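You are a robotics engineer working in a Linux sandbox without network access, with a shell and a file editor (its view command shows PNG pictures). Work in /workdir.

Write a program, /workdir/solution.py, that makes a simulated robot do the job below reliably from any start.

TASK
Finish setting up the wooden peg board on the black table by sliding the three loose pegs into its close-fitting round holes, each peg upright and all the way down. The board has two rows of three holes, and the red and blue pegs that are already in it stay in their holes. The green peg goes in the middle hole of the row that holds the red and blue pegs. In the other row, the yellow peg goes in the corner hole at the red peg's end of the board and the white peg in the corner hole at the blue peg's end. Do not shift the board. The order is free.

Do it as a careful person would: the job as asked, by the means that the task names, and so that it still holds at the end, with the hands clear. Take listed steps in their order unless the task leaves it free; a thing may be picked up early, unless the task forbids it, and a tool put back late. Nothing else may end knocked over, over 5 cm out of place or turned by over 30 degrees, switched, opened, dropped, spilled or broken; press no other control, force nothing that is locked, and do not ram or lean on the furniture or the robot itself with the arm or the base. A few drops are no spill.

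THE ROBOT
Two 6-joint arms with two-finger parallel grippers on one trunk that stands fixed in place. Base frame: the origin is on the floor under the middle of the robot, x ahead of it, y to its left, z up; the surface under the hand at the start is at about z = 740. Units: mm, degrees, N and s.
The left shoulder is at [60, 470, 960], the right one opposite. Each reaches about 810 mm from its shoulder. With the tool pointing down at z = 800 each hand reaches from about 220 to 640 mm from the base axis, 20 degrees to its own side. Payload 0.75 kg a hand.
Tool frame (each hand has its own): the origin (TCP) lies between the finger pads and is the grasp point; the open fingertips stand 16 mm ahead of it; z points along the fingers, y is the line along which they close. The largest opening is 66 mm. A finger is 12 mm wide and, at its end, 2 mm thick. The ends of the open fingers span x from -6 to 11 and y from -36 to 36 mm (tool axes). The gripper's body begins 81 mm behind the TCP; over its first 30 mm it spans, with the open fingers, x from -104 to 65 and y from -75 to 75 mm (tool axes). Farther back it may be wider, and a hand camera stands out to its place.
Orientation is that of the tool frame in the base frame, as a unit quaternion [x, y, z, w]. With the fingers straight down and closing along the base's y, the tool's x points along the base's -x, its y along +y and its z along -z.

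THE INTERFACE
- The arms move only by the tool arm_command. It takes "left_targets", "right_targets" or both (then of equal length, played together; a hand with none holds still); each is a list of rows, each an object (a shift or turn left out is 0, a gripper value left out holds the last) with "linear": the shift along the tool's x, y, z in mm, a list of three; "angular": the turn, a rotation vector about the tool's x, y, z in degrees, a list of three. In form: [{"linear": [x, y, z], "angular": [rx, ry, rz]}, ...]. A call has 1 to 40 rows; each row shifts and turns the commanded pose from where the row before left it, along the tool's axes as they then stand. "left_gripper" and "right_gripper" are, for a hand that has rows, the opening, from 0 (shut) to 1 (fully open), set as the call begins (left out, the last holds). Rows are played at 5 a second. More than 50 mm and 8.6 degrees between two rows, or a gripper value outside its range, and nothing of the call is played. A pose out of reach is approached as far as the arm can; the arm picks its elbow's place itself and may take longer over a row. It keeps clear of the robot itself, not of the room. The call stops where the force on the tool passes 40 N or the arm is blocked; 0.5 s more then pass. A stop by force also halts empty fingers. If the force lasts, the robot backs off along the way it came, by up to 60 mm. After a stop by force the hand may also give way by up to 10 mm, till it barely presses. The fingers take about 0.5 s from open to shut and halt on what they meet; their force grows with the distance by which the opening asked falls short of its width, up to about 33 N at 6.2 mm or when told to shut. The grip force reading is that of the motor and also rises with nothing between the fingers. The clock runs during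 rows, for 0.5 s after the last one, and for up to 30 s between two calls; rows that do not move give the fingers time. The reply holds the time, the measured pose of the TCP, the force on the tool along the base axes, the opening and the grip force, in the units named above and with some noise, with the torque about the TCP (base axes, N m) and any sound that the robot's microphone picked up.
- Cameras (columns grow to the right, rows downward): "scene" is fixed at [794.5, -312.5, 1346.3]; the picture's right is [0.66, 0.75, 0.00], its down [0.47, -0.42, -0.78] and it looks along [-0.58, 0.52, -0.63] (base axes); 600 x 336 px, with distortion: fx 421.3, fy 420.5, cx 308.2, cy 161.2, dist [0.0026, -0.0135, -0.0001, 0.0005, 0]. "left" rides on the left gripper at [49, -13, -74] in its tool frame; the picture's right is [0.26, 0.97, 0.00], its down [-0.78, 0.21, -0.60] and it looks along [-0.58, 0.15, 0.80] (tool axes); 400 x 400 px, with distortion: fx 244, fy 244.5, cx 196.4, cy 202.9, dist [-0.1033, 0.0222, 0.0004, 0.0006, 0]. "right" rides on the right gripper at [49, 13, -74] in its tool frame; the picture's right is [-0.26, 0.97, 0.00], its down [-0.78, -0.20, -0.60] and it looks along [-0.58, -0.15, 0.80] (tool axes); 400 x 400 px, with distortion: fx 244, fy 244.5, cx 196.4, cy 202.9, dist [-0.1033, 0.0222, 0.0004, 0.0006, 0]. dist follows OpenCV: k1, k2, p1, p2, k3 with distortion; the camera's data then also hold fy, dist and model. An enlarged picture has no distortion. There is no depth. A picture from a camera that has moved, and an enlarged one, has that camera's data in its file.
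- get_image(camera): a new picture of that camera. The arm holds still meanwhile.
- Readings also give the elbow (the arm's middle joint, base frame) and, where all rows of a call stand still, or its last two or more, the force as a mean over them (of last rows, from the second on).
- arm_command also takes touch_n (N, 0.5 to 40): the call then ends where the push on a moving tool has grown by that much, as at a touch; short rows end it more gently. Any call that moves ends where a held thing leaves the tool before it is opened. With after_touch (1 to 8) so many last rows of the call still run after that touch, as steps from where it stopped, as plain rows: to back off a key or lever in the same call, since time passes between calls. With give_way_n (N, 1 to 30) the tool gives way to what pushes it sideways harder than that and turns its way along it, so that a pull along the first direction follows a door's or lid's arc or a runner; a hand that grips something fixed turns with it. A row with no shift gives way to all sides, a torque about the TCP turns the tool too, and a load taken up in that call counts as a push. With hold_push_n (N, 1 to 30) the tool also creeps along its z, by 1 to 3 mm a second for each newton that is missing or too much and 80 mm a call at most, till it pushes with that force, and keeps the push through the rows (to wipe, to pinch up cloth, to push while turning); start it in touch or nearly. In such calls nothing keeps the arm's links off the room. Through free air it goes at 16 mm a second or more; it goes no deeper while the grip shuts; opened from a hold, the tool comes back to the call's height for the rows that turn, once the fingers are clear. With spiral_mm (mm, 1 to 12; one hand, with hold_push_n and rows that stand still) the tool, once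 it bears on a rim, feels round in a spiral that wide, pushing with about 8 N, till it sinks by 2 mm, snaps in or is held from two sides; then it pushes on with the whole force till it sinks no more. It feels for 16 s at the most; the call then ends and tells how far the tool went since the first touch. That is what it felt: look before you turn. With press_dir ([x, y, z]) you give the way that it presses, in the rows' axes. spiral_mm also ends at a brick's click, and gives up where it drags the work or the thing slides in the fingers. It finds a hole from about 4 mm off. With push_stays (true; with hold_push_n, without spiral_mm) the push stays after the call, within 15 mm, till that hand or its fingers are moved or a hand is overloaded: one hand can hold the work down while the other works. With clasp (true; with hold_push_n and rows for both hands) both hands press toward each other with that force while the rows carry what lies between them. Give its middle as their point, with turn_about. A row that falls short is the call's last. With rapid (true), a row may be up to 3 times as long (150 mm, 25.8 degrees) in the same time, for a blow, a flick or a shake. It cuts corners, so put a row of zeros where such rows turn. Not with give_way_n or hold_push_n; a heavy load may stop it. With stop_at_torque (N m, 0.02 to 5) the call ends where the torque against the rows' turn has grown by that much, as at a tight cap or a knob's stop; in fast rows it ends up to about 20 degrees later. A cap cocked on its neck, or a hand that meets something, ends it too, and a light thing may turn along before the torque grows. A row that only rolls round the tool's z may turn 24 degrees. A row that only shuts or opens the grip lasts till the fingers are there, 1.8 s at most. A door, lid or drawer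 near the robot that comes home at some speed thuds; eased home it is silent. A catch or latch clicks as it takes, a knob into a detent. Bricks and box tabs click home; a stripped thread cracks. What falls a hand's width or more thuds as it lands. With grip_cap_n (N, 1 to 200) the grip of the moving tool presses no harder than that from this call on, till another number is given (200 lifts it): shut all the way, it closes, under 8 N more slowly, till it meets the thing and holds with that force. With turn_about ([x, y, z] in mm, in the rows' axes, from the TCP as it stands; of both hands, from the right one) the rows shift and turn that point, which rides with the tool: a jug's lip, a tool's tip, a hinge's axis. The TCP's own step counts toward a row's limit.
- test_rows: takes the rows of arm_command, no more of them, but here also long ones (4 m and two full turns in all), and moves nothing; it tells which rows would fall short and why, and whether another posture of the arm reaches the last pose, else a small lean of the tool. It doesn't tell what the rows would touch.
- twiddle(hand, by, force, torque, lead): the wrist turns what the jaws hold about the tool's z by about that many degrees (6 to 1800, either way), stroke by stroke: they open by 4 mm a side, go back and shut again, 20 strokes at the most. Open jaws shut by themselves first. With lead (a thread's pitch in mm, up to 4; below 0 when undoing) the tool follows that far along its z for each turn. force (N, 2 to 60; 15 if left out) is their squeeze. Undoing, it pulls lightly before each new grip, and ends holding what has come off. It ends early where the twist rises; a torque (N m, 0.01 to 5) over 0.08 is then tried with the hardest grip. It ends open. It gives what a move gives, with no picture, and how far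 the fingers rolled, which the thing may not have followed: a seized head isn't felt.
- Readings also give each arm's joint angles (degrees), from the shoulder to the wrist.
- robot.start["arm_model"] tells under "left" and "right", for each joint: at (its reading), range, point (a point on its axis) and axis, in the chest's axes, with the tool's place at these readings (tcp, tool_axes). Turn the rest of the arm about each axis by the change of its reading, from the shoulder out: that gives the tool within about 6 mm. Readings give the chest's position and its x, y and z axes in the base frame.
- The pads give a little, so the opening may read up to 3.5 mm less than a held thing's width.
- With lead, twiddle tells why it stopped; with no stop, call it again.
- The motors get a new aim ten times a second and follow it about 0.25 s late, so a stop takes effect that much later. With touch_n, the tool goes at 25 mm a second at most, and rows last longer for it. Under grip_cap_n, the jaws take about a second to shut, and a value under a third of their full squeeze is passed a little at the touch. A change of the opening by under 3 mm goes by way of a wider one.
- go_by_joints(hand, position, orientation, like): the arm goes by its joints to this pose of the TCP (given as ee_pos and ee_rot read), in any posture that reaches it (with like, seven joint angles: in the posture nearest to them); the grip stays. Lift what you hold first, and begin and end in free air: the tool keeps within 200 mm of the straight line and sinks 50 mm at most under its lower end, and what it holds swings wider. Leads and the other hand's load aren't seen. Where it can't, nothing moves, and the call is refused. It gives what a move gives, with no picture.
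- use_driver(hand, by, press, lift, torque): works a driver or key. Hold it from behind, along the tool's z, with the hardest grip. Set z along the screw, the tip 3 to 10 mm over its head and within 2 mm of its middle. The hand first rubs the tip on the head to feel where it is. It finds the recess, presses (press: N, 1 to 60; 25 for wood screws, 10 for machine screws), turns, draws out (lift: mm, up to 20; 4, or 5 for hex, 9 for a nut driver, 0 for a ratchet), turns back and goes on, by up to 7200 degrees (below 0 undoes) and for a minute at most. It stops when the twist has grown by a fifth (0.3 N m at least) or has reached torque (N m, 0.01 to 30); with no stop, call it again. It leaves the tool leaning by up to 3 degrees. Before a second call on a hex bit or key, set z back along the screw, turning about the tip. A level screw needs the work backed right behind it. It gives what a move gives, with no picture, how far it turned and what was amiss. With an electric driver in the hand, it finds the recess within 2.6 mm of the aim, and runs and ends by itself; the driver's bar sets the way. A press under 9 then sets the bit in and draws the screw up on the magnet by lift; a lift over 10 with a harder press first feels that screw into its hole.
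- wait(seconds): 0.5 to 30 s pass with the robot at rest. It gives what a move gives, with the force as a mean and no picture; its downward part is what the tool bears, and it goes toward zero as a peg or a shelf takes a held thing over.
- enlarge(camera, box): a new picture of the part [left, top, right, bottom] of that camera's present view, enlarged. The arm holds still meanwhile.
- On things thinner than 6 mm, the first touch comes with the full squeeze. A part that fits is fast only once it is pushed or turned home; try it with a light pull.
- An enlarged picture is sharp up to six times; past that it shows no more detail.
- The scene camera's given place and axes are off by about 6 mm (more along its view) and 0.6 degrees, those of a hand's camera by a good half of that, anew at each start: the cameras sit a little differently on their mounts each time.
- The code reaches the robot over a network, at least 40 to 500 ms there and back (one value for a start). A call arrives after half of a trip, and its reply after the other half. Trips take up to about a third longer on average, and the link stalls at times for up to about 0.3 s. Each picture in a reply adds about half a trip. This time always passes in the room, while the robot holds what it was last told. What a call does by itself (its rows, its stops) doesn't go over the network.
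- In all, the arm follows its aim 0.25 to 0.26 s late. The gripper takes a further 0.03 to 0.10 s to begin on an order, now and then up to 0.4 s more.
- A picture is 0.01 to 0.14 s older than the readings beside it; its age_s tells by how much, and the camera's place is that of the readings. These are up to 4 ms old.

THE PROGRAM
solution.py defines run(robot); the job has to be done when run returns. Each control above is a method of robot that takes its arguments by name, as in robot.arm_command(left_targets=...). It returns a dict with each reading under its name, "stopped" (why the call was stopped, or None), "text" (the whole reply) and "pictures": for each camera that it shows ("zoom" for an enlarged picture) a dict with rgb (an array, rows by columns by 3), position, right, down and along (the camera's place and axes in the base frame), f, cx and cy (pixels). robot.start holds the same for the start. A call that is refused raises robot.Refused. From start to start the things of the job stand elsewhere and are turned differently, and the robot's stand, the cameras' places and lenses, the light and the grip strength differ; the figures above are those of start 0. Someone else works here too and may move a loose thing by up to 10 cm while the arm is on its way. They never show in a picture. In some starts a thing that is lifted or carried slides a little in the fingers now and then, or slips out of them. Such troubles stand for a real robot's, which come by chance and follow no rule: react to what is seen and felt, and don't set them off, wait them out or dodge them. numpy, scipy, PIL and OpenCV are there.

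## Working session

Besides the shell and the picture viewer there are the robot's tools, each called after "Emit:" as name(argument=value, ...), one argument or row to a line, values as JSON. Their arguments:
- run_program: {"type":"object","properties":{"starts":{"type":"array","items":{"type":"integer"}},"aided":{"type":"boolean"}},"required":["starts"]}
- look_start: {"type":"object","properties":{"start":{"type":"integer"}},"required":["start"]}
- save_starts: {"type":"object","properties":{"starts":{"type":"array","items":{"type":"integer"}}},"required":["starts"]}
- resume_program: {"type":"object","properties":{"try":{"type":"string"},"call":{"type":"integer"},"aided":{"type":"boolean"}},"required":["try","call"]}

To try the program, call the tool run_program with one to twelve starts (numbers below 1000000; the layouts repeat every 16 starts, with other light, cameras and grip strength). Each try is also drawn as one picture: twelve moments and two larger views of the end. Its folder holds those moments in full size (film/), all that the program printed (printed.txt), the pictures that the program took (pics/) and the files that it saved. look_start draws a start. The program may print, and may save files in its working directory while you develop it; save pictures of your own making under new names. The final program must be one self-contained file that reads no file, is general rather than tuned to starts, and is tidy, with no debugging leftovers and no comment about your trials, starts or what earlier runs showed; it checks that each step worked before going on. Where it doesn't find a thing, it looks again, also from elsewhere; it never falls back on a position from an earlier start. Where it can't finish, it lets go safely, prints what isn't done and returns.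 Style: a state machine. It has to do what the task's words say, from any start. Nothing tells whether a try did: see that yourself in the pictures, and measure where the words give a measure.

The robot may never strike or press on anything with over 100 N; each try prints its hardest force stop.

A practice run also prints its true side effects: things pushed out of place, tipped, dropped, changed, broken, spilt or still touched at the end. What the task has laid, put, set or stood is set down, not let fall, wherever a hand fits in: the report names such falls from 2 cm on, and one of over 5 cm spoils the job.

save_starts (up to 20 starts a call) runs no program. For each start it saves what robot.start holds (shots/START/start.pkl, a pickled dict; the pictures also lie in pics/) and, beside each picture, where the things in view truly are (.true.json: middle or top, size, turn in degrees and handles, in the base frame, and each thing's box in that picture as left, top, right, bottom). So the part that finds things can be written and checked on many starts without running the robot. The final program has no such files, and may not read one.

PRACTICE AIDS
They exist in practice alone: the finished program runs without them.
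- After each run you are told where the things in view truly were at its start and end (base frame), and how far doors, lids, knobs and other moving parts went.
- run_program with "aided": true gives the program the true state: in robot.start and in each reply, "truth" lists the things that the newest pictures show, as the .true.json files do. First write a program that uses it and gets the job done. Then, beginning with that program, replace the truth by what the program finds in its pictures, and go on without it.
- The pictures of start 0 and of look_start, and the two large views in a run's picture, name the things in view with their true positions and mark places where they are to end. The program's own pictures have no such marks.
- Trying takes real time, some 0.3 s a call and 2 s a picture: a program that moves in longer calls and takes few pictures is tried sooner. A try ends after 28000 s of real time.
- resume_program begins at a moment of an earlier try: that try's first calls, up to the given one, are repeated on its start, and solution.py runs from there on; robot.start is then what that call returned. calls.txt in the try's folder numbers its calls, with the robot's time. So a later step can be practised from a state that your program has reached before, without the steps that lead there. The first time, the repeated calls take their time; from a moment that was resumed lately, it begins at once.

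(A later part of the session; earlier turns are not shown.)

Emit:
run_program(
  starts=[500000,500001,500002,500003,500004,500005,500010,500011,500012,500013,500014,500015],
)

```text
start 500000: the program ran to its end; ended at 256 s after 120 calls; force stops 0; side effects: none; picture: runs/045_start500000/film.png
truly, at the start (base frame, mm): wooden peg middle [518.0, -67.0, 770.0], turned -159.0 degrees; back middle hole top [448.0, 50.0, 746.0], turned -90.0 degrees; wooden peg middle [444.0, 180.0, 770.0], turned -90.0 degrees; front left hole top [400.0, 98.0, 746.0], turned -90.0 degrees; wooden peg middle [416.0, -88.0, 770.0], turned 5.0 degrees; front right hole top [400.0, 2.0, 746.0], turned -90.0 degrees; wooden peg middle [448.0, 98.0, 776.0], turned -90.0 degrees; peg board middle [424.0, 50.0, 753.0], turned -90.0 degrees; wooden peg middle [448.0, 2.0, 776.0], turned -90.0 degrees; tumbler middle [595.0, 130.0, 786.0], turned -90.0 degrees; foam ball middle [614.0, -788.0, 770.0], turned -53.0 degrees; foam ball middle [620.0, -877.0, 783.0], turned -57.0 degrees; foam ball middle [658.0, -592.0, 773.0], turned -75.0 degrees; lid middle [730.0, 130.0, 900.0], turned -60.0 degrees; fourth target rod middle [697.0, -727.0, 772.0], turned to 0.0 degrees (shut 0.0, open 8.0)
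truly, at the end (base frame, mm): wooden peg middle [448.0, 50.0, 776.0], turned -125.0 degrees; back middle hole top [448.0, 50.0, 746.0], turned -90.0 degrees; wooden peg middle [400.0, 98.0, 776.0], turned -97.0 degrees; front left hole top [400.0, 98.0, 746.0], turned -90.0 degrees; wooden peg middle [400.0, 2.0, 776.0], turned 12.0 degrees; front right hole top [400.0, 2.0, 746.0], turned -90.0 degrees; foam ball middle [626.0, -401.0, 772.0], turned -87.0 degrees; foam ball middle [658.0, -592.0, 773.0], turned -75.0 degrees; spare ball middle [690.0, 493.0, 775.0], turned -90.0 degrees; wooden peg middle [448.0, 98.0, 776.0], turned -90.0 degrees; spare ball middle [684.0, 566.0, 775.0], turned -90.0 degrees; second target rod middle [702.0, -396.0, 774.0], turned to 0.0 degrees (shut 0.0, open 8.0)
truly, parts that move: fourth target rod turns from 0 (shut) to 8 (open) degrees: 0 at the start, 0 to 0 on the way, 0 at the end; second target rod turns from 0 (shut) to 8 (open) degrees: 0 at the start, 0 to 0 on the way, 0 at the end; first target rod turns from 0 (shut) to 8 (open) degrees: -0 at the start, -0 to -0 on the way, -0 at the end

start 500001: the program ran to its end; ended at 174 s after 102 calls; force stops 0; side effects: none; picture: runs/045_start500001/film.png
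truly, at the start (base frame, mm): wooden peg middle [419.0, 27.0, 770.0], turned -164.0 degrees; back middle hole top [354.0, 114.0, 746.0], turned -90.0 degrees; wooden peg middle [350.0, 244.0, 770.0], turned -90.0 degrees; front left hole top [306.0, 162.0, 746.0], turned -90.0 degrees; wooden peg middle [288.0, -39.0, 770.0], turned -47.0 degrees; front right hole top [306.0, 66.0, 746.0], turned -90.0 degrees; wooden peg middle [354.0, 66.0, 776.0], turned -90.0 degrees; wooden peg middle [354.0, 162.0, 776.0], turned -90.0 degrees; peg board middle [330.0, 114.0, 753.0], turned -90.0 degrees; spare ball middle [690.0, 443.0, 775.0], turned -90.0 degrees; spare ball middle [684.0, 516.0, 775.0], turned -90.0 degrees; tumbler middle [595.0, 80.0, 786.0], turned -90.0 degrees; lid middle [730.0, 80.0, 900.0], turned -60.0 degrees; spare ball middle [753.0, 513.0, 775.0], turned -90.0 degrees; ball tray middle [750.0, 480.0, 757.0], turned -88.0 degrees
truly, at the end (base frame, mm): wooden peg middle [354.0, 114.0, 776.0], turned -166.0 degrees; back middle hole top [354.0, 114.0, 746.0], turned -90.0 degrees; wooden peg middle [306.0, 162.0, 776.0], turned -98.0 degrees; front left hole top [306.0, 162.0, 746.0], turned -90.0 degrees; wooden peg middle [306.0, 66.0, 776.0], turned -22.0 degrees; front right hole top [306.0, 66.0, 746.0], turned -90.0 degrees; wooden peg middle [354.0, 162.0, 776.0], turned -90.0 degrees; foam ball middle [626.0, -451.0, 772.0], turned -87.0 degrees; peg board middle [330.0, 114.0, 753.0], turned -90.0 degrees; second target rod middle [702.0, -446.0, 774.0], turned to 0.0 degrees (shut 0.0, open 8.0); foam ball middle [658.0, -642.0, 773.0], turned -75.0 degrees; wooden peg middle [354.0, 66.0, 776.0], turned -90.0 degrees
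truly, parts that move: second target rod turns from 0 (shut) to 8 (open) degrees: 0 at the start, 0 to 0 on the way, 0 at the end

start 500002: the program ran to its end; ended at 212 s after 101 calls; force stops 0; side effects: none; picture: runs/045_start500002/film.png
truly, at the start (base frame, mm): wooden peg middle [467.0, -34.0, 770.0], turned -145.0 degrees; back middle hole top [354.0, 95.0, 746.0], turned -90.0 degrees; wooden peg middle [350.0, 225.0, 770.0], turned -90.0 degrees; front left hole top [306.0, 143.0, 746.0], turned -90.0 degrees; wooden peg middle [294.0, -59.0, 770.0], turned -25.0 degrees; front right hole top [306.0, 47.0, 746.0], turned -90.0 degrees; wooden peg middle [354.0, 143.0, 776.0], turned -90.0 degrees; wooden peg middle [354.0, 47.0, 776.0], turned -90.0 degrees; peg board middle [330.0, 95.0, 753.0], turned -90.0 degrees; tumbler middle [595.0, 80.0, 786.0], turned -90.0 degrees; lid middle [730.0, 80.0, 900.0], turned -60.0 degrees
truly, at the end (base frame, mm): wooden peg middle [354.0, 95.0, 776.0], turned -120.0 degrees; back middle hole top [354.0, 95.0, 746.0], turned -90.0 degrees; wooden peg middle [306.0, 143.0, 776.0], turned -99.0 degrees; front left hole top [306.0, 143.0, 746.0], turned -90.0 degrees; wooden peg middle [306.0, 47.0, 776.0], turned -18.0 degrees; front right hole top [306.0, 47.0, 746.0], turned -90.0 degrees; foam ball middle [626.0, -451.0, 772.0], turned -87.0 degrees; wooden peg middle [354.0, 143.0, 776.0], turned -90.0 degrees; spare ball middle [684.0, 516.0, 775.0], turned -90.0 degrees; spare ball middle [690.0, 443.0, 775.0], turned -90.0 degrees; peg board middle [330.0, 95.0, 753.0], turned -90.0 degrees; second target rod middle [702.0, -446.0, 774.0], turned to 0.0 degrees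 (shut 0.0, open 8.0); foam ball middle [658.0, -642.0, 773.0], turned -75.0 degrees
truly, parts that move: second target rod turns from 0 (shut) to 8 (open) degrees: 0 at the start, 0 to 0 on the way, 0 at the end

start 500003: the program ran to its end; ended at 241 s after 118 calls; force stops 0; side effects: none; picture: runs/045_start500003/film.png
truly, at the start (base frame, mm): wooden peg middle [433.0, -97.0, 770.0], turned -120.0 degrees; back middle hole top [304.0, 70.0, 746.0], turned -90.0 degrees; wooden peg middle [300.0, 200.0, 770.0], turned -90.0 degrees; front left hole top [256.0, 118.0, 746.0], turned -90.0 degrees; wooden peg middle [282.0, -147.0, 770.0], turned 36.0 degrees; front right hole top [256.0, 22.0, 746.0], turned -90.0 degrees; wooden peg middle [304.0, 118.0, 776.0], turned -90.0 degrees; wooden peg middle [304.0, 22.0, 776.0], turned -90.0 degrees; peg board middle [280.0, 70.0, 753.0], turned -90.0 degrees; tumbler middle [545.0, 30.0, 786.0], turned -90.0 degrees; lid middle [680.0, 30.0, 900.0], turned -60.0 degrees; travel mug middle [680.0, 30.0, 816.0], turned -60.0 degrees; spare ball middle [640.0, 393.0, 775.0], turned -90.0 degrees
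truly, at the end (base frame, mm): wooden peg middle [304.0, 70.0, 776.0], turned -97.0 degrees; back middle hole top [304.0, 70.0, 746.0], turned -90.0 degrees; wooden peg middle [256.0, 118.0, 776.0], turned -87.0 degrees; front left hole top [256.0, 118.0, 746.0], turned -90.0 degrees; wooden peg middle [256.0, 22.0, 776.0], turned 18.0 degrees; front right hole top [256.0, 22.0, 746.0], turned -90.0 degrees; foam ball middle [576.0, -501.0, 772.0], turned -87.0 degrees; spare ball middle [634.0, 466.0, 775.0], turned -90.0 degrees; spare ball middle [640.0, 393.0, 775.0], turned -90.0 degrees; second target rod middle [652.0, -496.0, 774.0], turned to 0.0 degrees (shut 0.0, open 8.0); wooden peg middle [304.0, 118.0, 776.0], turned -90.0 degrees; foam ball middle [608.0, -692.0, 773.0], turned -75.0 degrees; spare ball middle [703.0, 463.0, 775.0], turned -90.0 degrees; ball tray middle [700.0, 430.0, 757.0], turned -88.0 degrees
truly, parts that move: second target rod turns from 0 (shut) to 8 (open) degrees: 0 at the start, 0 to 0 on the way, 0 at the end

start 500004: the program ran to its end; ended at 186 s after 100 calls; force stops 0; side effects: none; picture: runs/045_start500004/film.png
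truly, at the start (base frame, mm): wooden peg middle [490.0, -180.0, 770.0], turned -149.0 degrees; back middle hole top [404.0, -84.0, 746.0], turned -90.0 degrees; wooden peg middle [400.0, 46.0, 770.0], turned -90.0 degrees; front left hole top [356.0, -36.0, 746.0], turned -90.0 degrees; wooden peg middle [378.0, -347.0, 770.0], turned -169.0 degrees; front right hole top [356.0, -132.0, 746.0], turned -90.0 degrees; wooden peg middle [404.0, -36.0, 776.0], turned -90.0 degrees; peg board middle [380.0, -84.0, 753.0], turned -90.0 degrees; wooden peg middle [404.0, -132.0, 776.0], turned -90.0 degrees; foam ball middle [676.0, -501.0, 772.0], turned -87.0 degrees; second target rod middle [752.0, -496.0, 774.0], turned to 0.0 degrees (shut 0.0, open 8.0)
truly, at the end (base frame, mm): wooden peg middle [405.0, -84.0, 776.0], turned -131.0 degrees; back middle hole top [404.0, -84.0, 746.0], turned -90.0 degrees; wooden peg middle [356.0, -36.0, 776.0], turned -92.0 degrees; front left hole top [356.0, -36.0, 746.0], turned -90.0 degrees; wooden peg middle [356.0, -133.0, 776.0], turned -140.0 degrees; front right hole top [356.0, -132.0, 746.0], turned -90.0 degrees; wooden peg middle [404.0, -132.0, 776.0], turned -90.0 degrees; foam ball middle [676.0, -501.0, 772.0], turned -87.0 degrees; peg board middle [380.0, -84.0, 753.0], turned -90.0 degrees
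truly, parts that move: second target rod turns from 0 (shut) to 8 (open) degrees: 0 at the start, 0 to 0 on the way, 0 at the end

start 500005: the program ran to its end; ended at 246 s after 119 calls; force stops 0; side effects: none; picture: runs/045_start500005/film.png
truly, at the start (base frame, mm): wooden peg middle [461.0, -72.0, 770.0], turned -151.0 degrees; back middle hole top [354.0, 71.0, 746.0], turned -90.0 degrees; wooden peg middle [350.0, 201.0, 770.0], turned -90.0 degrees; front left hole top [306.0, 119.0, 746.0], turned -90.0 degrees; wooden peg middle [332.0, -37.0, 770.0], turned -43.0 degrees; front right hole top [306.0, 23.0, 746.0], turned -90.0 degrees; wooden peg middle [354.0, 23.0, 776.0], turned -90.0 degrees; peg board middle [330.0, 71.0, 753.0], turned -90.0 degrees; wooden peg middle [354.0, 119.0, 776.0], turned -90.0 degrees; tumbler middle [595.0, 80.0, 786.0], turned -90.0 degrees; spare ball middle [690.0, 443.0, 775.0], turned -90.0 degrees; lid middle [730.0, 80.0, 900.0], turned -60.0 degrees; spare ball middle [684.0, 516.0, 775.0], turned -90.0 degrees; travel mug middle [730.0, 80.0, 816.0], turned -60.0 degrees
truly, at the end (base frame, mm): wooden peg middle [354.0, 71.0, 776.0], turned -101.0 degrees; back middle hole top [354.0, 71.0, 746.0], turned -90.0 degrees; wooden peg middle [307.0, 119.0, 776.0], turned -101.0 degrees; front left hole top [306.0, 119.0, 746.0], turned -90.0 degrees; wooden peg middle [306.0, 23.0, 776.0], turned -50.0 degrees; front right hole top [306.0, 23.0, 746.0], turned -90.0 degrees; foam ball middle [626.0, -451.0, 772.0], turned -87.0 degrees; wooden peg middle [354.0, 119.0, 776.0], turned -90.0 degrees; second target rod middle [702.0, -446.0, 774.0], turned to 0.0 degrees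 (shut 0.0, open 8.0); foam ball middle [658.0, -642.0, 773.0], turned -75.0 degrees
truly, parts that move: second target rod turns from 0 (shut) to 8 (open) degrees: 0 at the start, 0 to 0 on the way, 0 at the end

start 500010: the program ran to its end; ended at 229 s after 106 calls; force stops 0; side effects: none; picture: runs/045_start500010/film.png
truly, at the start (base frame, mm): wooden peg middle [429.0, -125.0, 770.0], turned 82.0 degrees; back middle hole top [363.0, 0.0, 746.0], turned -90.0 degrees; wooden peg middle [359.0, 130.0, 770.0], turned -90.0 degrees; front left hole top [315.0, 48.0, 746.0], turned -90.0 degrees; wooden peg middle [283.0, -153.0, 770.0], turned 180.0 degrees; front right hole top [315.0, -48.0, 746.0], turned -90.0 degrees; wooden peg middle [363.0, 48.0, 776.0], turned -90.0 degrees; wooden peg middle [363.0, -48.0, 776.0], turned -90.0 degrees; peg board middle [339.0, 0.0, 753.0], turned -90.0 degrees; tumbler middle [545.0, 80.0, 786.0], turned -90.0 degrees; lid middle [680.0, 80.0, 900.0], turned -60.0 degrees; travel mug middle [680.0, 80.0, 816.0], turned -60.0 degrees
truly, at the end (base frame, mm): wooden peg middle [363.0, 0.0, 776.0], turned 101.0 degrees; back middle hole top [363.0, 0.0, 746.0], turned -90.0 degrees; wooden peg middle [316.0, 48.0, 776.0], turned -99.0 degrees; front left hole top [315.0, 48.0, 746.0], turned -90.0 degrees; wooden peg middle [315.0, -48.0, 776.0], turned -167.0 degrees; front right hole top [315.0, -48.0, 746.0], turned -90.0 degrees; foam ball middle [576.0, -451.0, 772.0], turned -87.0 degrees; spare ball middle [640.0, 443.0, 775.0], turned -90.0 degrees; spare ball middle [634.0, 516.0, 775.0], turned -90.0 degrees; second target rod middle [652.0, -446.0, 774.0],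 turned to 0.0 degrees (shut 0.0, open 8.0); foam ball middle [608.0, -642.0, 773.0], turned -75.0 degrees; spare ball middle [703.0, 513.0, 775.0], turned -90.0 degrees; fifth target rod middle [667.0, -627.0, 774.0], turned to 0.0 degrees (shut 0.0, open 8.0); ball tray middle [700.0, 480.0, 757.0], turned -88.0 degrees
truly, parts that move: second target rod turns from 0 (shut) to 8 (open) degrees: 0 at the start, 0 to 0 on the way, 0 at the end; fifth target rod turns from 0 (shut) to 8 (open) degrees: 0 at the start, 0 to 0 on the way, 0 at the end

start 500011: the program ran to its end; ended at 177 s after 101 calls; force stops 0; side effects: none; picture: runs/045_start500011/film.png
truly, at the start (base frame, mm): wooden peg middle [543.0, -182.0, 770.0], turned 10.0 degrees; back middle hole top [450.0, 0.0, 746.0], turned -90.0 degrees; wooden peg middle [446.0, 130.0, 770.0], turned -90.0 degrees; front left hole top [402.0, 48.0, 746.0], turned -90.0 degrees; wooden peg middle [421.0, -143.0, 770.0], turned 154.0 degrees; front right hole top [402.0, -48.0, 746.0], turned -90.0 degrees; wooden peg middle [450.0, -48.0, 776.0], turned -90.0 degrees; peg board middle [426.0, 0.0, 753.0], turned -90.0 degrees; wooden peg middle [450.0, 48.0, 776.0], turned -90.0 degrees; foam ball middle [626.0, -451.0, 772.0], turned -87.0 degrees; second target rod middle [702.0, -446.0, 774.0], turned to 0.0 degrees (shut 0.0, open 8.0); tumbler middle [595.0, 80.0, 786.0], turned -90.0 degrees; foam ball middle [791.0, -337.0, 772.0], turned -83.0 degrees
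truly, at the end (base frame, mm): wooden peg middle [450.0, 1.0, 776.0], turned 35.0 degrees; back middle hole top [450.0, 0.0, 746.0], turned -90.0 degrees; wooden peg middle [402.0, 48.0, 776.0], turned -98.0 degrees; front left hole top [402.0, 48.0, 746.0], turned -90.0 degrees; wooden peg middle [402.0, -48.0, 776.0], turned 166.0 degrees; front right hole top [402.0, -48.0, 746.0], turned -90.0 degrees; foam ball middle [626.0, -451.0, 772.0], turned -87.0 degrees; second target rod middle [702.0, -446.0, 774.0], turned to 0.0 degrees (shut 0.0, open 8.0); foam ball middle [658.0, -642.0, 773.0], turned -75.0 degrees
truly, parts that move: second target rod turns from 0 (shut) to 8 (open) degrees: 0 at the start, 0 to 0 on the way, 0 at the end; first target rod turns from 0 (shut) to 8 (open) degrees: -0 at the start, -0 to -0 on the way, -0 at the end

start 500012: the program ran to its end; ended at 204 s after 111 calls; force stops 0; side effects: none; picture: runs/045_start500012/film.png
truly, at the start (base frame, mm): wooden peg middle [517.0, -56.0, 770.0], turned 146.0 degrees; back middle hole top [404.0, 42.0, 746.0], turned -90.0 degrees; wooden peg middle [400.0, 172.0, 770.0], turned -90.0 degrees; front left hole top [356.0, 90.0, 746.0], turned -90.0 degrees; wooden peg middle [367.0, -173.0, 770.0], turned 144.0 degrees; front right hole top [356.0, -6.0, 746.0], turned -90.0 degrees; wooden peg middle [404.0, 90.0, 776.0], turned -90.0 degrees; wooden peg middle [404.0, -6.0, 776.0], turned -90.0 degrees; peg board middle [380.0, 42.0, 753.0], turned -90.0 degrees; tumbler middle [645.0, 80.0, 786.0], turned -90.0 degrees
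truly, at the end (base frame, mm): wooden peg middle [404.0, 43.0, 776.0], turned 175.0 degrees; back middle hole top [404.0, 42.0, 746.0], turned -90.0 degrees; wooden peg middle [356.0, 90.0, 776.0], turned -100.0 degrees; front left hole top [356.0, 90.0, 746.0], turned -90.0 degrees; wooden peg middle [355.0, -6.0, 776.0], turned 156.0 degrees; front right hole top [356.0, -6.0, 746.0], turned -90.0 degrees; foam ball middle [676.0, -451.0, 772.0], turned -87.0 degrees; wooden peg middle [404.0, 90.0, 776.0], turned -90.0 degrees

start 500013: the program ran to its end; ended at 190 s after 104 calls; force stops 0; side effects: none; picture: runs/045_start500013/film.png
truly, at the start (base frame, mm): wooden peg middle [563.0, -216.0, 770.0], turned -75.0 degrees; back middle hole top [440.0, -50.0, 746.0], turned -90.0 degrees; wooden peg middle [436.0, 80.0, 770.0], turned -90.0 degrees; front left hole top [392.0, -2.0, 746.0], turned -90.0 degrees; wooden peg middle [388.0, -295.0, 770.0], turned -84.0 degrees; front right hole top [392.0, -98.0, 746.0], turned -90.0 degrees; wooden peg middle [440.0, -2.0, 776.0], turned -90.0 degrees; wooden peg middle [440.0, -98.0, 776.0], turned -90.0 degrees; peg board middle [416.0, -50.0, 753.0], turned -90.0 degrees; foam ball middle [676.0, -501.0, 772.0], turned -87.0 degrees; tumbler middle [645.0, 30.0, 786.0], turned -90.0 degrees; second target rod middle [752.0, -496.0, 774.0], turned to 0.0 degrees (shut 0.0, open 8.0)
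truly, at the end (base frame, mm): wooden peg middle [440.0, -50.0, 776.0], turned -54.0 degrees; back middle hole top [440.0, -50.0, 746.0], turned -90.0 degrees; wooden peg middle [392.0, -2.0, 776.0], turned -93.0 degrees; front left hole top [392.0, -2.0, 746.0], turned -90.0 degrees; wooden peg middle [393.0, -98.0, 776.0], turned -64.0 degrees; front right hole top [392.0, -98.0, 746.0], turned -90.0 degrees; foam ball middle [676.0, -501.0, 772.0], turned -87.0 degrees; wooden peg middle [440.0, -98.0, 776.0], turned -90.0 degrees
truly, parts that move: second target rod turns from 0 (shut) to 8 (open) degrees: 0 at the start, 0 to 0 on the way, 0 at the end; first target rod turns from 0 (shut) to 8 (open) degrees: -0 at the start, -0 to -0 on the way, -0 at the end

start 500014: the program ran to its end; ended at 215 s after 109 calls; force stops 0; side effects: none; picture: runs/045_start500014/film.png
truly, at the start (base frame, mm): wooden peg middle [511.0, -33.0, 770.0], turned 154.0 degrees; back middle hole top [385.0, 50.0, 746.0], turned -90.0 degrees; wooden peg middle [381.0, 180.0, 770.0], turned -90.0 degrees; front left hole top [337.0, 98.0, 746.0], turned -90.0 degrees; wooden peg middle [328.0, -84.0, 770.0], turned -139.0 degrees; front right hole top [337.0, 2.0, 746.0], turned -90.0 degrees; wooden peg middle [385.0, 2.0, 776.0], turned -90.0 degrees; wooden peg middle [385.0, 98.0, 776.0], turned -90.0 degrees; tumbler middle [595.0, 130.0, 786.0], turned -90.0 degrees; peg board middle [361.0, 50.0, 753.0], turned -90.0 degrees; lid middle [730.0, 130.0, 900.0], turned -60.0 degrees; travel mug middle [730.0, 130.0, 816.0], turned -60.0 degrees; spare ball middle [690.0, 493.0, 775.0], turned -90.0 degrees; spare ball middle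 [684.0, 566.0, 775.0], turned -90.0 degrees; ball tray middle [750.0, 530.0, 757.0], turned -88.0 degrees; wooden pointer middle [845.0, 240.0, 749.0], turned -89.0 degrees
truly, at the end (base frame, mm): wooden peg middle [385.0, 50.0, 776.0], turned 179.0 degrees; back middle hole top [385.0, 50.0, 746.0], turned -90.0 degrees; wooden peg middle [337.0, 98.0, 776.0], turned -105.0 degrees; front left hole top [337.0, 98.0, 746.0], turned -90.0 degrees; wooden peg middle [337.0, 2.0, 776.0], turned -142.0 degrees; front right hole top [337.0, 2.0, 746.0], turned -90.0 degrees; foam ball middle [626.0, -401.0, 772.0], turned -87.0 degrees; wooden peg middle [385.0, 98.0, 776.0], turned -90.0 degrees; foam ball middle [658.0, -592.0, 773.0], turned -75.0 degrees; spare ball middle [690.0, 493.0, 775.0], turned -90.0 degrees; spare ball middle [684.0, 566.0, 775.0], turned -90.0 degrees; second target rod middle [702.0, -396.0, 774.0], turned to 0.0 degrees (shut 0.0, open 8.0)
truly, parts that move: second target rod turns from 0 (shut) to 8 (open) degrees: 0 at the start, 0 to 0 on the way, 0 at the end

start 500015: the program ran to its end; ended at 232 s after 129 calls; force stops 0; side effects: none; picture: runs/045_start500015/film.png
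truly, at the start (base frame, mm): wooden peg middle [394.0, -145.0, 770.0], turned 55.0 degrees; back middle hole top [304.0, 5.0, 746.0], turned -90.0 degrees; wooden peg middle [300.0, 135.0, 770.0], turned -90.0 degrees; front left hole top [256.0, 53.0, 746.0], turned -90.0 degrees; wooden peg middle [245.0, -136.0, 770.0], turned 62.0 degrees; front right hole top [256.0, -43.0, 746.0], turned -90.0 degrees; wooden peg middle [304.0, -43.0, 776.0], turned -90.0 degrees; wooden peg middle [304.0, 53.0, 776.0], turned -90.0 degrees; peg board middle [280.0, 5.0, 753.0], turned -90.0 degrees; tumbler middle [545.0, 30.0, 786.0], turned -90.0 degrees; lid middle [680.0, 30.0, 900.0], turned -60.0 degrees; travel mug middle [680.0, 30.0, 816.0], turned -60.0 degrees; foam ball middle [576.0, -501.0, 772.0], turned -87.0 degrees
truly, at the end (base frame, mm): wooden peg middle [303.0, 5.0, 776.0], turned 86.0 degrees; back middle hole top [303.0, 5.0, 746.0], turned -90.0 degrees; wooden peg middle [255.0, 53.0, 776.0], turned -67.0 degrees; front left hole top [255.0, 53.0, 746.0], turned -90.0 degrees; wooden peg middle [255.0, -43.0, 776.0], turned 105.0 degrees; front right hole top [255.0, -43.0, 746.0], turned -90.0 degrees; foam ball middle [576.0, -501.0, 772.0], turned -87.0 degrees; second target rod middle [652.0, -496.0, 774.0], turned to 0.0 degrees (shut 0.0, open 8.0); foam ball middle [608.0, -692.0, 773.0], turned -75.0 degrees
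truly, parts that move: second target rod turns from 0 (shut) to 8 (open) degrees: 0 at the start, 0 to 0 on the way, 0 at the end
```

```bash
cd /workdir; ls runs/045_start500000/film | tail -5; cat runs/045_*/printed.txt | head; python3 - <<'E'
import cv2,glob,numpy as np
ims=[]
for d in sorted(glob.glob('/workdir/runs/045_*')):
    f=[x for x in sorted(glob.glob(d+'/film/*')) if cv2.imread(x) is not None and cv2.imread(x).shape[1]>1.5*cv2.imread(x).shape[0]][11]
    im=cv2.imread(f); h=cv2.cvtColor(im,cv2.COLOR_BGR2HSV)
    m=((h[...,0]>7)&(h[...,0]<25)&(h[...,1]>70)&(h[...,2]>120)).astype(np.uint8); m[:im.shape[0]//4]=0
    n,l,s,c=cv2.connectedComponentsWithStats(m); x,y=c[1+s[1:,4].argmax()]; r=im.shape[1]//9
    p=cv2.resize(cv2.getRectSubPix(im,(2*r,2*r),(x,y-5)),(250,250),interpolation=cv2.INTER_CUBIC)
    cv2.putText(p,d[-6:],(4,16),0,.5,(255,255,255)); ims.append(p)
cv2.imwrite('/workdir/pics/ends045.png',np.vstack([np.hstack(ims[i:i+4]) for i in (0,4,8)]))
E
```

```text
07_137s.png
08_164s.png
09_187s.png
10_224s.png
11_256s.pngTraceback (most recent call last):
  File "<stdin>", line 7, in <module>
ValueError: attempt to get argmax of an empty sequence
```

View /workdir/pics/ends045.png

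```text
The path /workdir/pics/ends045.png does not exist. Please provide a valid path.
```

Emit:
run_program(
  starts=[640006,640007,640008,640009,713526,728839,771208,845321,156733,287451,934580,619907],
)

```text
start 640006: the program ran to its end; ended at 224 s after 108 calls; force stops 0; side effects: none; picture: runs/046_start640006/film.png
truly, at the start (base frame, mm): wooden peg middle [338.0, -146.0, 770.0], turned -150.0 degrees; back middle hole top [304.0, 45.0, 746.0], turned -90.0 degrees; wooden peg middle [300.0, 175.0, 770.0], turned -90.0 degrees; front left hole top [256.0, 93.0, 746.0], turned -90.0 degrees; wooden peg middle [257.0, -199.0, 770.0], turned 9.0 degrees; front right hole top [256.0, -3.0, 746.0], turned -90.0 degrees; wooden peg middle [304.0, 93.0, 776.0], turned -90.0 degrees; wooden peg middle [304.0, -3.0, 776.0], turned -90.0 degrees; tumbler middle [545.0, 80.0, 786.0], turned -90.0 degrees; peg board middle [280.0, 45.0, 753.0], turned -90.0 degrees; lid middle [680.0, 80.0, 900.0], turned -60.0 degrees; travel mug middle [680.0, 80.0, 816.0], turned -60.0 degrees; foam ball middle [576.0, -451.0, 772.0], turned -87.0 degrees; second target rod middle [652.0, -446.0, 774.0], turned to 0.0 degrees (shut 0.0, open 8.0); spare ball middle [640.0, 443.0, 775.0], turned -90.0 degrees
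truly, at the end (base frame, mm): wooden peg middle [304.0, 44.0, 776.0], turned -133.0 degrees; back middle hole top [304.0, 44.0, 746.0], turned -90.0 degrees; wooden peg middle [256.0, 92.0, 776.0], turned -93.0 degrees; front left hole top [256.0, 92.0, 746.0], turned -90.0 degrees; wooden peg middle [257.0, -4.0, 776.0], turned 2.0 degrees; front right hole top [256.0, -4.0, 746.0], turned -90.0 degrees; foam ball middle [576.0, -451.0, 772.0], turned -87.0 degrees; second target rod middle [652.0, -446.0, 774.0], turned to 0.0 degrees (shut 0.0, open 8.0); foam ball middle [608.0, -642.0, 773.0], turned -75.0 degrees; wooden peg middle [304.0, 92.0, 776.0], turned -90.0 degrees; fifth target rod middle [667.0, -627.0, 774.0], turned to 0.0 degrees (shut 0.0, open 8.0)
truly, parts that move: second target rod turns from 0 (shut) to 8 (open) degrees: 0 at the start, 0 to 0 on the way, 0 at the end; fifth target rod turns from 0 (shut) to 8 (open) degrees: 0 at the start, 0 to 0 on the way, 0 at the end

start 640007: the program ran to its end; ended at 221 s after 108 calls; force stops 0; side effects: none; picture: runs/046_start640007/film.png
truly, at the start (base frame, mm): wooden peg middle [408.0, -194.0, 770.0], turned -33.0 degrees; back middle hole top [354.0, 40.0, 746.0], turned -90.0 degrees; wooden peg middle [350.0, 170.0, 770.0], turned -90.0 degrees; front left hole top [306.0, 88.0, 746.0], turned -90.0 degrees; wooden peg middle [289.0, -81.0, 770.0], turned 70.0 degrees; front right hole top [306.0, -8.0, 746.0], turned -90.0 degrees; wooden peg middle [354.0, 88.0, 776.0], turned -90.0 degrees; wooden peg middle [354.0, -8.0, 776.0], turned -90.0 degrees; peg board middle [330.0, 40.0, 753.0], turned -90.0 degrees; tumbler middle [595.0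, 30.0, 786.0], turned -90.0 degrees; lid middle [730.0, 30.0, 900.0], turned -60.0 degrees; travel mug middle [730.0, 30.0, 816.0], turned -60.0 degrees; spare ball middle [690.0, 393.0, 775.0], turned -90.0 degrees
truly, at the end (base frame, mm): wooden peg middle [354.0, 41.0, 776.0], turned -9.0 degrees; back middle hole top [354.0, 40.0, 746.0], turned -90.0 degrees; wooden peg middle [306.0, 88.0, 776.0], turned -96.0 degrees; front left hole top [306.0, 88.0, 746.0], turned -90.0 degrees; wooden peg middle [306.0, -8.0, 776.0], turned 58.0 degrees; front right hole top [306.0, -8.0, 746.0], turned -90.0 degrees; foam ball middle [626.0, -501.0, 772.0], turned -87.0 degrees; wooden peg middle [354.0, 88.0, 776.0], turned -90.0 degrees; second target rod middle [702.0, -496.0, 774.0], turned to 0.0 degrees (shut 0.0, open 8.0)
truly, parts that move: second target rod turns from 0 (shut) to 8 (open) degrees: 0 at the start, 0 to 0 on the way, 0 at the end

start 640008: the program ran to its end; ended at 201 s after 100 calls; force stops 0; side effects: none; picture: runs/046_start640008/film.png
truly, at the start (base frame, mm): wooden peg middle [479.0, 35.0, 770.0], turned -105.0 degrees; back middle hole top [354.0, 169.0, 746.0], turned -90.0 degrees; wooden peg middle [350.0, 299.0, 770.0], turned -90.0 degrees; front left hole top [306.0, 217.0, 746.0], turned -90.0 degrees; wooden peg middle [305.0, 48.0, 770.0], turned 89.0 degrees; front right hole top [306.0, 121.0, 746.0], turned -90.0 degrees; wooden peg middle [354.0, 217.0, 776.0], turned -90.0 degrees; foam ball middle [658.0, -592.0, 773.0], turned -75.0 degrees; peg board middle [330.0, 169.0, 753.0], turned -90.0 degrees; wooden peg middle [354.0, 121.0, 776.0], turned -90.0 degrees;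 foam ball middle [614.0, -788.0, 770.0], turned -53.0 degrees; foam ball middle [626.0, -401.0, 772.0], turned -87.0 degrees; fifth target rod middle [717.0, -577.0, 774.0], turned to 0.0 degrees (shut 0.0, open 8.0); fourth target rod middle [697.0, -727.0, 772.0], turned to 0.0 degrees (shut 0.0, open 8.0); foam ball middle [620.0, -877.0, 783.0], turned -57.0 degrees; second target rod middle [702.0, -396.0, 774.0], turned to 0.0 degrees (shut 0.0, open 8.0)
truly, at the end (base frame, mm): wooden peg middle [354.0, 169.0, 776.0], turned -97.0 degrees; back middle hole top [354.0, 169.0, 746.0], turned -90.0 degrees; wooden peg middle [305.0, 217.0, 776.0], turned -85.0 degrees; front left hole top [306.0, 217.0, 746.0], turned -90.0 degrees; wooden peg middle [306.0, 121.0, 776.0], turned 95.0 degrees; front right hole top [306.0, 121.0, 746.0], turned -90.0 degrees; wooden peg middle [354.0, 217.0, 776.0], turned -90.0 degrees; peg board middle [330.0, 169.0, 753.0], turned -90.0 degrees; foam ball middle [626.0, -401.0, 772.0], turned -87.0 degrees; wooden peg middle [354.0, 121.0, 776.0], turned -90.0 degrees; foam ball middle [658.0, -592.0, 773.0], turned -75.0 degrees; second target rod middle [702.0, -396.0, 774.0], turned to 0.0 degrees (shut 0.0, open 8.0)
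truly, parts that move: fifth target rod turns from 0 (shut) to 8 (open) degrees: 0 at the start, 0 to 0 on the way, 0 at the end; fourth target rod turns from 0 (shut) to 8 (open) degrees: 0 at the start, 0 to 0 on the way, 0 at the end; second target rod turns from 0 (shut) to 8 (open) degrees: 0 at the start, 0 to 0 on the way, 0 at the end

start 640009: the program ran to its end; ended at 208 s after 111 calls; force stops 0; side effects: none; picture: runs/046_start640009/film.png
truly, at the start (base frame, mm): wooden peg middle [459.0, -62.0, 770.0], turned -177.0 degrees; back middle hole top [354.0, 38.0, 746.0], turned -90.0 degrees; wooden peg middle [350.0, 168.0, 770.0], turned -90.0 degrees; front left hole top [306.0, 86.0, 746.0], turned -90.0 degrees; wooden peg middle [326.0, -206.0, 770.0], turned -60.0 degrees; front right hole top [306.0, -10.0, 746.0], turned -90.0 degrees; wooden peg middle [354.0, 86.0, 776.0], turned -90.0 degrees; wooden peg middle [354.0, -10.0, 776.0], turned -90.0 degrees; peg board middle [330.0, 38.0, 753.0], turned -90.0 degrees; tumbler middle [595.0, 80.0, 786.0], turned -90.0 degrees; lid middle [730.0, 80.0, 900.0], turned -60.0 degrees; foam ball middle [626.0, -451.0, 772.0], turned -87.0 degrees; travel mug middle [730.0, 80.0, 816.0], turned -60.0 degrees
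truly, at the end (base frame, mm): wooden peg middle [354.0, 38.0, 776.0], turned -157.0 degrees; back middle hole top [354.0, 38.0, 746.0], turned -90.0 degrees; wooden peg middle [306.0, 86.0, 776.0], turned -103.0 degrees; front left hole top [306.0, 86.0, 746.0], turned -90.0 degrees; wooden peg middle [306.0, -10.0, 776.0], turned -48.0 degrees; front right hole top [306.0, -10.0, 746.0], turned -90.0 degrees; foam ball middle [626.0, -451.0, 772.0], turned -87.0 degrees; wooden peg middle [354.0, 86.0, 776.0], turned -90.0 degrees; second target rod middle [702.0, -446.0, 774.0], turned to 0.0 degrees (shut 0.0, open 8.0); foam ball middle [658.0, -642.0, 773.0], turned -75.0 degrees
truly, parts that move: second target rod turns from 0 (shut) to 8 (open) degrees: 0 at the start, 0 to 0 on the way, 0 at the end

start 713526: the program ran to its end; ended at 193 s after 109 calls; force stops 0; side effects: none; picture: runs/046_start713526/film.png
truly, at the start (base frame, mm): wooden peg middle [338.0, -146.0, 770.0], turned -150.0 degrees; back middle hole top [304.0, 45.0, 746.0], turned -90.0 degrees; wooden peg middle [300.0, 175.0, 770.0], turned -90.0 degrees; front left hole top [256.0, 93.0, 746.0], turned -90.0 degrees; wooden peg middle [257.0, -199.0, 770.0], turned 9.0 degrees; front right hole top [256.0, -3.0, 746.0], turned -90.0 degrees; wooden peg middle [304.0, 93.0, 776.0], turned -90.0 degrees; wooden peg middle [304.0, -3.0, 776.0], turned -90.0 degrees; peg board middle [280.0, 45.0, 753.0], turned -90.0 degrees; tumbler middle [545.0, 80.0, 786.0], turned -90.0 degrees; lid middle [680.0, 80.0, 900.0], turned -60.0 degrees
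truly, at the end (base frame, mm): wooden peg middle [304.0, 45.0, 776.0], turned -133.0 degrees; back middle hole top [304.0, 45.0, 746.0], turned -90.0 degrees; wooden peg middle [256.0, 93.0, 776.0], turned -67.0 degrees; front left hole top [256.0, 93.0, 746.0], turned -90.0 degrees; wooden peg middle [256.0, -3.0, 776.0], turned 7.0 degrees; front right hole top [256.0, -3.0, 746.0], turned -90.0 degrees; foam ball middle [576.0, -451.0, 772.0], turned -87.0 degrees; second target rod middle [652.0, -446.0, 774.0], turned to 0.0 degrees (shut 0.0, open 8.0); foam ball middle [608.0, -642.0, 773.0], turned -75.0 degrees; wooden peg middle [304.0, 92.0, 776.0], turned -90.0 degrees; fifth target rod middle [667.0, -627.0, 774.0], turned to 0.0 degrees (shut 0.0, open 8.0)
truly, parts that move: second target rod turns from 0 (shut) to 8 (open) degrees: 0 at the start, 0 to 0 on the way, 0 at the end; fifth target rod turns from 0 (shut) to 8 (open) degrees: 0 at the start, 0 to 0 on the way, 0 at the end

start 728839: the program ran to its end; ended at 190 s after 107 calls; force stops 0; side effects: none; picture: runs/046_start728839/film.png
truly, at the start (base frame, mm): wooden peg middle [408.0, -194.0, 770.0], turned -33.0 degrees; back middle hole top [354.0, 40.0, 746.0], turned -90.0 degrees; wooden peg middle [350.0, 170.0, 770.0], turned -90.0 degrees; front left hole top [306.0, 88.0, 746.0], turned -90.0 degrees; wooden peg middle [289.0, -81.0, 770.0], turned 70.0 degrees; front right hole top [306.0, -8.0, 746.0], turned -90.0 degrees; wooden peg middle [354.0, 88.0, 776.0], turned -90.0 degrees; peg board middle [330.0, 40.0, 753.0], turned -90.0 degrees; wooden peg middle [354.0, -8.0, 776.0], turned -90.0 degrees; tumbler middle [595.0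, 30.0, 786.0], turned -90.0 degrees; lid middle [730.0, 30.0, 900.0], turned -60.0 degrees
truly, at the end (base frame, mm): wooden peg middle [354.0, 40.0, 776.0], turned -8.0 degrees; back middle hole top [354.0, 40.0, 746.0], turned -90.0 degrees; wooden peg middle [306.0, 88.0, 776.0], turned -96.0 degrees; front left hole top [306.0, 88.0, 746.0], turned -90.0 degrees; wooden peg middle [306.0, -8.0, 776.0], turned 71.0 degrees; front right hole top [306.0, -8.0, 746.0], turned -90.0 degrees; foam ball middle [626.0, -501.0, 772.0], turned -87.0 degrees; spare ball middle [684.0, 466.0, 775.0], turned -90.0 degrees; wooden peg middle [354.0, 88.0, 776.0], turned -90.0 degrees; spare ball middle [690.0, 393.0, 775.0], turned -90.0 degrees; second target rod middle [702.0, -496.0, 774.0], turned to 0.0 degrees (shut 0.0, open 8.0)
truly, parts that move: second target rod turns from 0 (shut) to 8 (open) degrees: 0 at the start, 0 to 0 on the way, 0 at the end

start 771208: the program ran to its end; ended at 208 s after 99 calls; force stops 0; side effects: none; picture: runs/046_start771208/film.png
truly, at the start (base frame, mm): wooden peg middle [479.0, 35.0, 770.0], turned -105.0 degrees; back middle hole top [354.0, 169.0, 746.0], turned -90.0 degrees; wooden peg middle [350.0, 299.0, 770.0], turned -90.0 degrees; front left hole top [306.0, 217.0, 746.0], turned -90.0 degrees; wooden peg middle [305.0, 48.0, 770.0], turned 89.0 degrees; front right hole top [306.0, 121.0, 746.0], turned -90.0 degrees; wooden peg middle [354.0, 121.0, 776.0], turned -90.0 degrees; peg board middle [330.0, 169.0, 753.0], turned -90.0 degrees; wooden peg middle [354.0, 217.0, 776.0], turned -90.0 degrees; tumbler middle [595.0, 130.0, 786.0], turned -90.0 degrees; lid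 middle [730.0, 130.0, 900.0], turned -60.0 degrees; spare ball middle [690.0, 493.0, 775.0], turned -90.0 degrees; travel mug middle [730.0, 130.0, 816.0], turned -60.0 degrees; spare ball middle [684.0, 566.0, 775.0], turned -90.0 degrees
truly, at the end (base frame, mm): wooden peg middle [354.0, 169.0, 776.0], turned -98.0 degrees; back middle hole top [354.0, 169.0, 746.0], turned -90.0 degrees; wooden peg middle [306.0, 217.0, 776.0], turned -127.0 degrees; front left hole top [306.0, 217.0, 746.0], turned -90.0 degrees; wooden peg middle [306.0, 121.0, 776.0], turned 94.0 degrees; front right hole top [306.0, 121.0, 746.0], turned -90.0 degrees; wooden peg middle [354.0, 217.0, 776.0], turned -90.0 degrees; peg board middle [330.0, 169.0, 753.0], turned -90.0 degrees; foam ball middle [626.0, -401.0, 772.0], turned -87.0 degrees; wooden peg middle [354.0, 121.0, 776.0], turned -90.0 degrees; foam ball middle [658.0, -592.0, 773.0], turned -75.0 degrees; spare ball middle [690.0, 493.0, 775.0], turned -90.0 degrees; spare ball middle [684.0, 566.0, 775.0], turned -90.0 degrees; second target rod middle [702.0, -396.0, 774.0], turned to 0.0 degrees (shut 0.0, open 8.0)
truly, parts that move: second target rod turns from 0 (shut) to 8 (open) degrees: 0 at the start, 0 to 0 on the way, 0 at the end

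start 845321: the program ran to its end; ended at 185 s after 105 calls; force stops 0; side effects: none; picture: runs/046_start845321/film.png
truly, at the start (base frame, mm): wooden peg middle [459.0, -62.0, 770.0], turned -177.0 degrees; back middle hole top [354.0, 38.0, 746.0], turned -90.0 degrees; wooden peg middle [350.0, 168.0, 770.0], turned -90.0 degrees; front left hole top [306.0, 86.0, 746.0], turned -90.0 degrees; wooden peg middle [326.0, -206.0, 770.0], turned -60.0 degrees; front right hole top [306.0, -10.0, 746.0], turned -90.0 degrees; wooden peg middle [354.0, -10.0, 776.0], turned -90.0 degrees; wooden peg middle [354.0, 86.0, 776.0], turned -90.0 degrees; peg board middle [330.0, 38.0, 753.0], turned -90.0 degrees; tumbler middle [595.0, 80.0, 786.0], turned -90.0 degrees; lid middle [730.0, 80.0, 900.0], turned -60.0 degrees; travel mug middle [730.0, 80.0, 816.0], turned -60.0 degrees; foam ball middle [626.0, -451.0, 772.0], turned -87.0 degrees
truly, at the end (base frame, mm): wooden peg middle [354.0, 38.0, 776.0], turned -155.0 degrees; back middle hole top [354.0, 38.0, 746.0], turned -90.0 degrees; wooden peg middle [306.0, 86.0, 776.0], turned -98.0 degrees; front left hole top [306.0, 86.0, 746.0], turned -90.0 degrees; wooden peg middle [306.0, -10.0, 776.0], turned -39.0 degrees; front right hole top [306.0, -10.0, 746.0], turned -90.0 degrees; foam ball middle [626.0, -451.0, 772.0], turned -87.0 degrees; spare ball middle [690.0, 443.0, 775.0], turned -90.0 degrees; spare ball middle [684.0, 516.0, 775.0], turned -90.0 degrees; wooden peg middle [354.0, 86.0, 776.0], turned -90.0 degrees; second target rod middle [702.0, -446.0, 774.0], turned to 0.0 degrees (shut 0.0, open 8.0); foam ball middle [658.0, -642.0, 773.0], turned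 -75.0 degrees
truly, parts that move: second target rod turns from 0 (shut) to 8 (open) degrees: 0 at the start, 0 to 0 on the way, 0 at the end

start 156733: the program ran to its end; ended at 246 s after 114 calls; force stops 0; side effects: none; picture: runs/046_start156733/film.png
truly, at the start (base frame, mm): wooden peg middle [563.0, -216.0, 770.0], turned -75.0 degrees; back middle hole top [440.0, -50.0, 746.0], turned -90.0 degrees; wooden peg middle [436.0, 80.0, 770.0], turned -90.0 degrees; front left hole top [392.0, -2.0, 746.0], turned -90.0 degrees; wooden peg middle [388.0, -295.0, 770.0], turned -84.0 degrees; front right hole top [392.0, -98.0, 746.0], turned -90.0 degrees; wooden peg middle [440.0, -2.0, 776.0], turned -90.0 degrees; peg board middle [416.0, -50.0, 753.0], turned -90.0 degrees; wooden peg middle [440.0, -98.0, 776.0], turned -90.0 degrees
truly, at the end (base frame, mm): wooden peg middle [441.0, -49.0, 776.0], turned -52.0 degrees; back middle hole top [441.0, -49.0, 746.0], turned -90.0 degrees; wooden peg middle [393.0, -1.0, 776.0], turned -93.0 degrees; front left hole top [393.0, -1.0, 746.0], turned -90.0 degrees; wooden peg middle [393.0, -97.0, 776.0], turned -74.0 degrees; front right hole top [393.0, -97.0, 746.0], turned -90.0 degrees; foam ball middle [676.0, -501.0, 772.0], turned -87.0 degrees; wooden peg middle [441.0, -97.0, 776.0], turned -90.0 degrees
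truly, parts that move: first target rod turns from 0 (shut) to 8 (open) degrees: -0 at the start, -0 to -0 on the way, -0 at the end; second target rod turns from 0 (shut) to 8 (open) degrees: 0 at the start, 0 to 0 on the way, 0 at the end

start 287451: the program ran to its end; ended at 227 s after 115 calls; force stops 0; side effects: none; picture: runs/046_start287451/film.png
truly, at the start (base frame, mm): wooden peg middle [543.0, -182.0, 770.0], turned 10.0 degrees; back middle hole top [450.0, 0.0, 746.0], turned -90.0 degrees; wooden peg middle [446.0, 130.0, 770.0], turned -90.0 degrees; front left hole top [402.0, 48.0, 746.0], turned -90.0 degrees; wooden peg middle [421.0, -143.0, 770.0], turned 154.0 degrees; front right hole top [402.0, -48.0, 746.0], turned -90.0 degrees; wooden peg middle [450.0, -48.0, 776.0], turned -90.0 degrees; wooden peg middle [450.0, 48.0, 776.0], turned -90.0 degrees; peg board middle [426.0, 0.0, 753.0], turned -90.0 degrees; tumbler middle [595.0, 80.0, 786.0], turned -90.0 degrees; foam ball middle [626.0, -451.0, 772.0], turned -87.0 degrees
truly, at the end (base frame, mm): wooden peg middle [450.0, 0.0, 776.0], turned 40.0 degrees; back middle hole top [450.0, 0.0, 746.0], turned -90.0 degrees; wooden peg middle [402.0, 48.0, 776.0], turned -98.0 degrees; front left hole top [402.0, 48.0, 746.0], turned -90.0 degrees; wooden peg middle [403.0, -48.0, 776.0], turned 165.0 degrees; front right hole top [402.0, -48.0, 746.0], turned -90.0 degrees; foam ball middle [626.0, -451.0, 772.0], turned -87.0 degrees; second target rod middle [702.0, -446.0, 774.0], turned to 0.0 degrees (shut 0.0, open 8.0); foam ball middle [658.0, -642.0, 773.0], turned -75.0 degrees
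truly, parts that move: second target rod turns from 0 (shut) to 8 (open) degrees: 0 at the start, 0 to 0 on the way, 0 at the end; first target rod turns from 0 (shut) to 8 (open) degrees: -0 at the start, -0 to -0 on the way, -0 at the end

start 934580: the program ran to its end; ended at 217 s after 112 calls; force stops 0; side effects: none; picture: runs/046_start934580/film.png
truly, at the start (base frame, mm): wooden peg middle [490.0, -180.0, 770.0], turned -149.0 degrees; back middle hole top [404.0, -84.0, 746.0], turned -90.0 degrees; wooden peg middle [400.0, 46.0, 770.0], turned -90.0 degrees; front left hole top [356.0, -36.0, 746.0], turned -90.0 degrees; wooden peg middle [378.0, -347.0, 770.0], turned -169.0 degrees; front right hole top [356.0, -132.0, 746.0], turned -90.0 degrees; wooden peg middle [404.0, -36.0, 776.0], turned -90.0 degrees; peg board middle [380.0, -84.0, 753.0], turned -90.0 degrees; wooden peg middle [404.0, -132.0, 776.0], turned -90.0 degrees; tumbler middle [645.0, 30.0, 786.0], turned -90.0 degrees; lid middle [780.0, 30.0, 900.0], turned -60.0 degrees
truly, at the end (base frame, mm): wooden peg middle [404.0, -84.0, 776.0], turned -133.0 degrees; back middle hole top [404.0, -84.0, 746.0], turned -90.0 degrees; wooden peg middle [356.0, -36.0, 776.0], turned -93.0 degrees; front left hole top [356.0, -36.0, 746.0], turned -90.0 degrees; wooden peg middle [356.0, -132.0, 776.0], turned -140.0 degrees; front right hole top [356.0, -132.0, 746.0], turned -90.0 degrees; wooden peg middle [404.0, -132.0, 776.0], turned -90.0 degrees; foam ball middle [676.0, -501.0, 772.0], turned -87.0 degrees; peg board middle [380.0, -84.0, 753.0], turned -90.0 degrees
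truly, parts that move: second target rod turns from 0 (shut) to 8 (open) degrees: 0 at the start, 0 to 0 on the way, 0 at the end

start 619907: the program ran to its end; ended at 274 s after 133 calls; force stops 0; side effects: none; picture: runs/046_start619907/film.png
truly, at the start (base frame, mm): wooden peg middle [433.0, -97.0, 770.0], turned -120.0 degrees; back middle hole top [304.0, 70.0, 746.0], turned -90.0 degrees; wooden peg middle [300.0, 200.0, 770.0], turned -90.0 degrees; front left hole top [256.0, 118.0, 746.0], turned -90.0 degrees; wooden peg middle [282.0, -147.0, 770.0], turned 36.0 degrees; front right hole top [256.0, 22.0, 746.0], turned -90.0 degrees; wooden peg middle [304.0, 22.0, 776.0], turned -90.0 degrees; wooden peg middle [304.0, 118.0, 776.0], turned -90.0 degrees; peg board middle [280.0, 70.0, 753.0], turned -90.0 degrees; tumbler middle [545.0, 30.0, 786.0], turned -90.0 degrees; lid middle [680.0, 30.0, 900.0], turned -60.0 degrees; spare ball middle [640.0, 393.0, 775.0], turned -90.0 degrees
truly, at the end (base frame, mm): wooden peg middle [304.0, 70.0, 776.0], turned -103.0 degrees; back middle hole top [304.0, 70.0, 746.0], turned -90.0 degrees; wooden peg middle [256.0, 118.0, 776.0], turned -76.0 degrees; front left hole top [256.0, 118.0, 746.0], turned -90.0 degrees; wooden peg middle [256.0, 22.0, 776.0], turned 16.0 degrees; front right hole top [256.0, 22.0, 746.0], turned -90.0 degrees; foam ball middle [576.0, -501.0, 772.0], turned -87.0 degrees; second target rod middle [652.0, -496.0, 774.0], turned to 0.0 degrees (shut 0.0, open 8.0); wooden peg middle [304.0, 118.0, 776.0], turned -90.0 degrees; foam ball middle [608.0, -692.0, 773.0], turned -75.0 degrees; ball tray middle [700.0, 430.0, 757.0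], turned -88.0 degrees
truly, parts that move: second target rod turns from 0 (shut) to 8 (open) degrees: 0 at the start, 0 to 0 on the way, 0 at the end
```

```bash
cd /workdir; cat runs/04[56]_*/printed.txt | wc -c; python3 - <<'E'
import cv2,glob,numpy as np
ims=[]
for d in sorted(glob.glob('/workdir/runs/04[56]_*')):
    im=cv2.imread(glob.glob(d+'/film/11_*')[0]); f=im.astype(np.float32)
    w=cv2.blur(np.clip(f[...,1]-f[...,0],0,60),(41,41)); w[:im.shape[0]//3]=0; w[:,int(im.shape[1]*.78):]=0
    y,x=np.unravel_index(w.argmax(),w.shape); r=im.shape[1]//9
    p=cv2.resize(cv2.getRectSubPix(im,(2*r,2*r),(float(x),float(y-5))),(210,210),interpolation=cv2.INTER_CUBIC)
    cv2.putText(p,d[-6:],(4,16),0,.5,(255,255,255)); ims.append(p)
cv2.imwrite('/workdir/pics/ends045.png',np.vstack([np.hstack(ims[i:i+6]) for i in range(0,24,6)]))
fs=sorted(glob.glob('/workdir/runs/046_start619907/pics/*.png')); fs=[f for f in fs if 'scene' not in f][2:]; print(len(fs))
ims=[]
for f in fs:
    p=cv2.resize(cv2.imread(f),(160,160),interpolation=cv2.INTER_AREA); cv2.putText(p,f.split('/')[-1][:5],(3,12),0,.4,(0,255,255)); ims.append(p)
if ims:
    ims+=[ims[0]*0]*(-len(ims)%9); cv2.imwrite('/workdir/pics/hands619907.png',np.vstack([np.hstack(ims[i:i+9]) for i in range(0,len(ims),9)]))
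E
ls pics/ends045.png pics/hands619907.png
```

```text
0
41
pics/ends045.png
pics/hands619907.png
```

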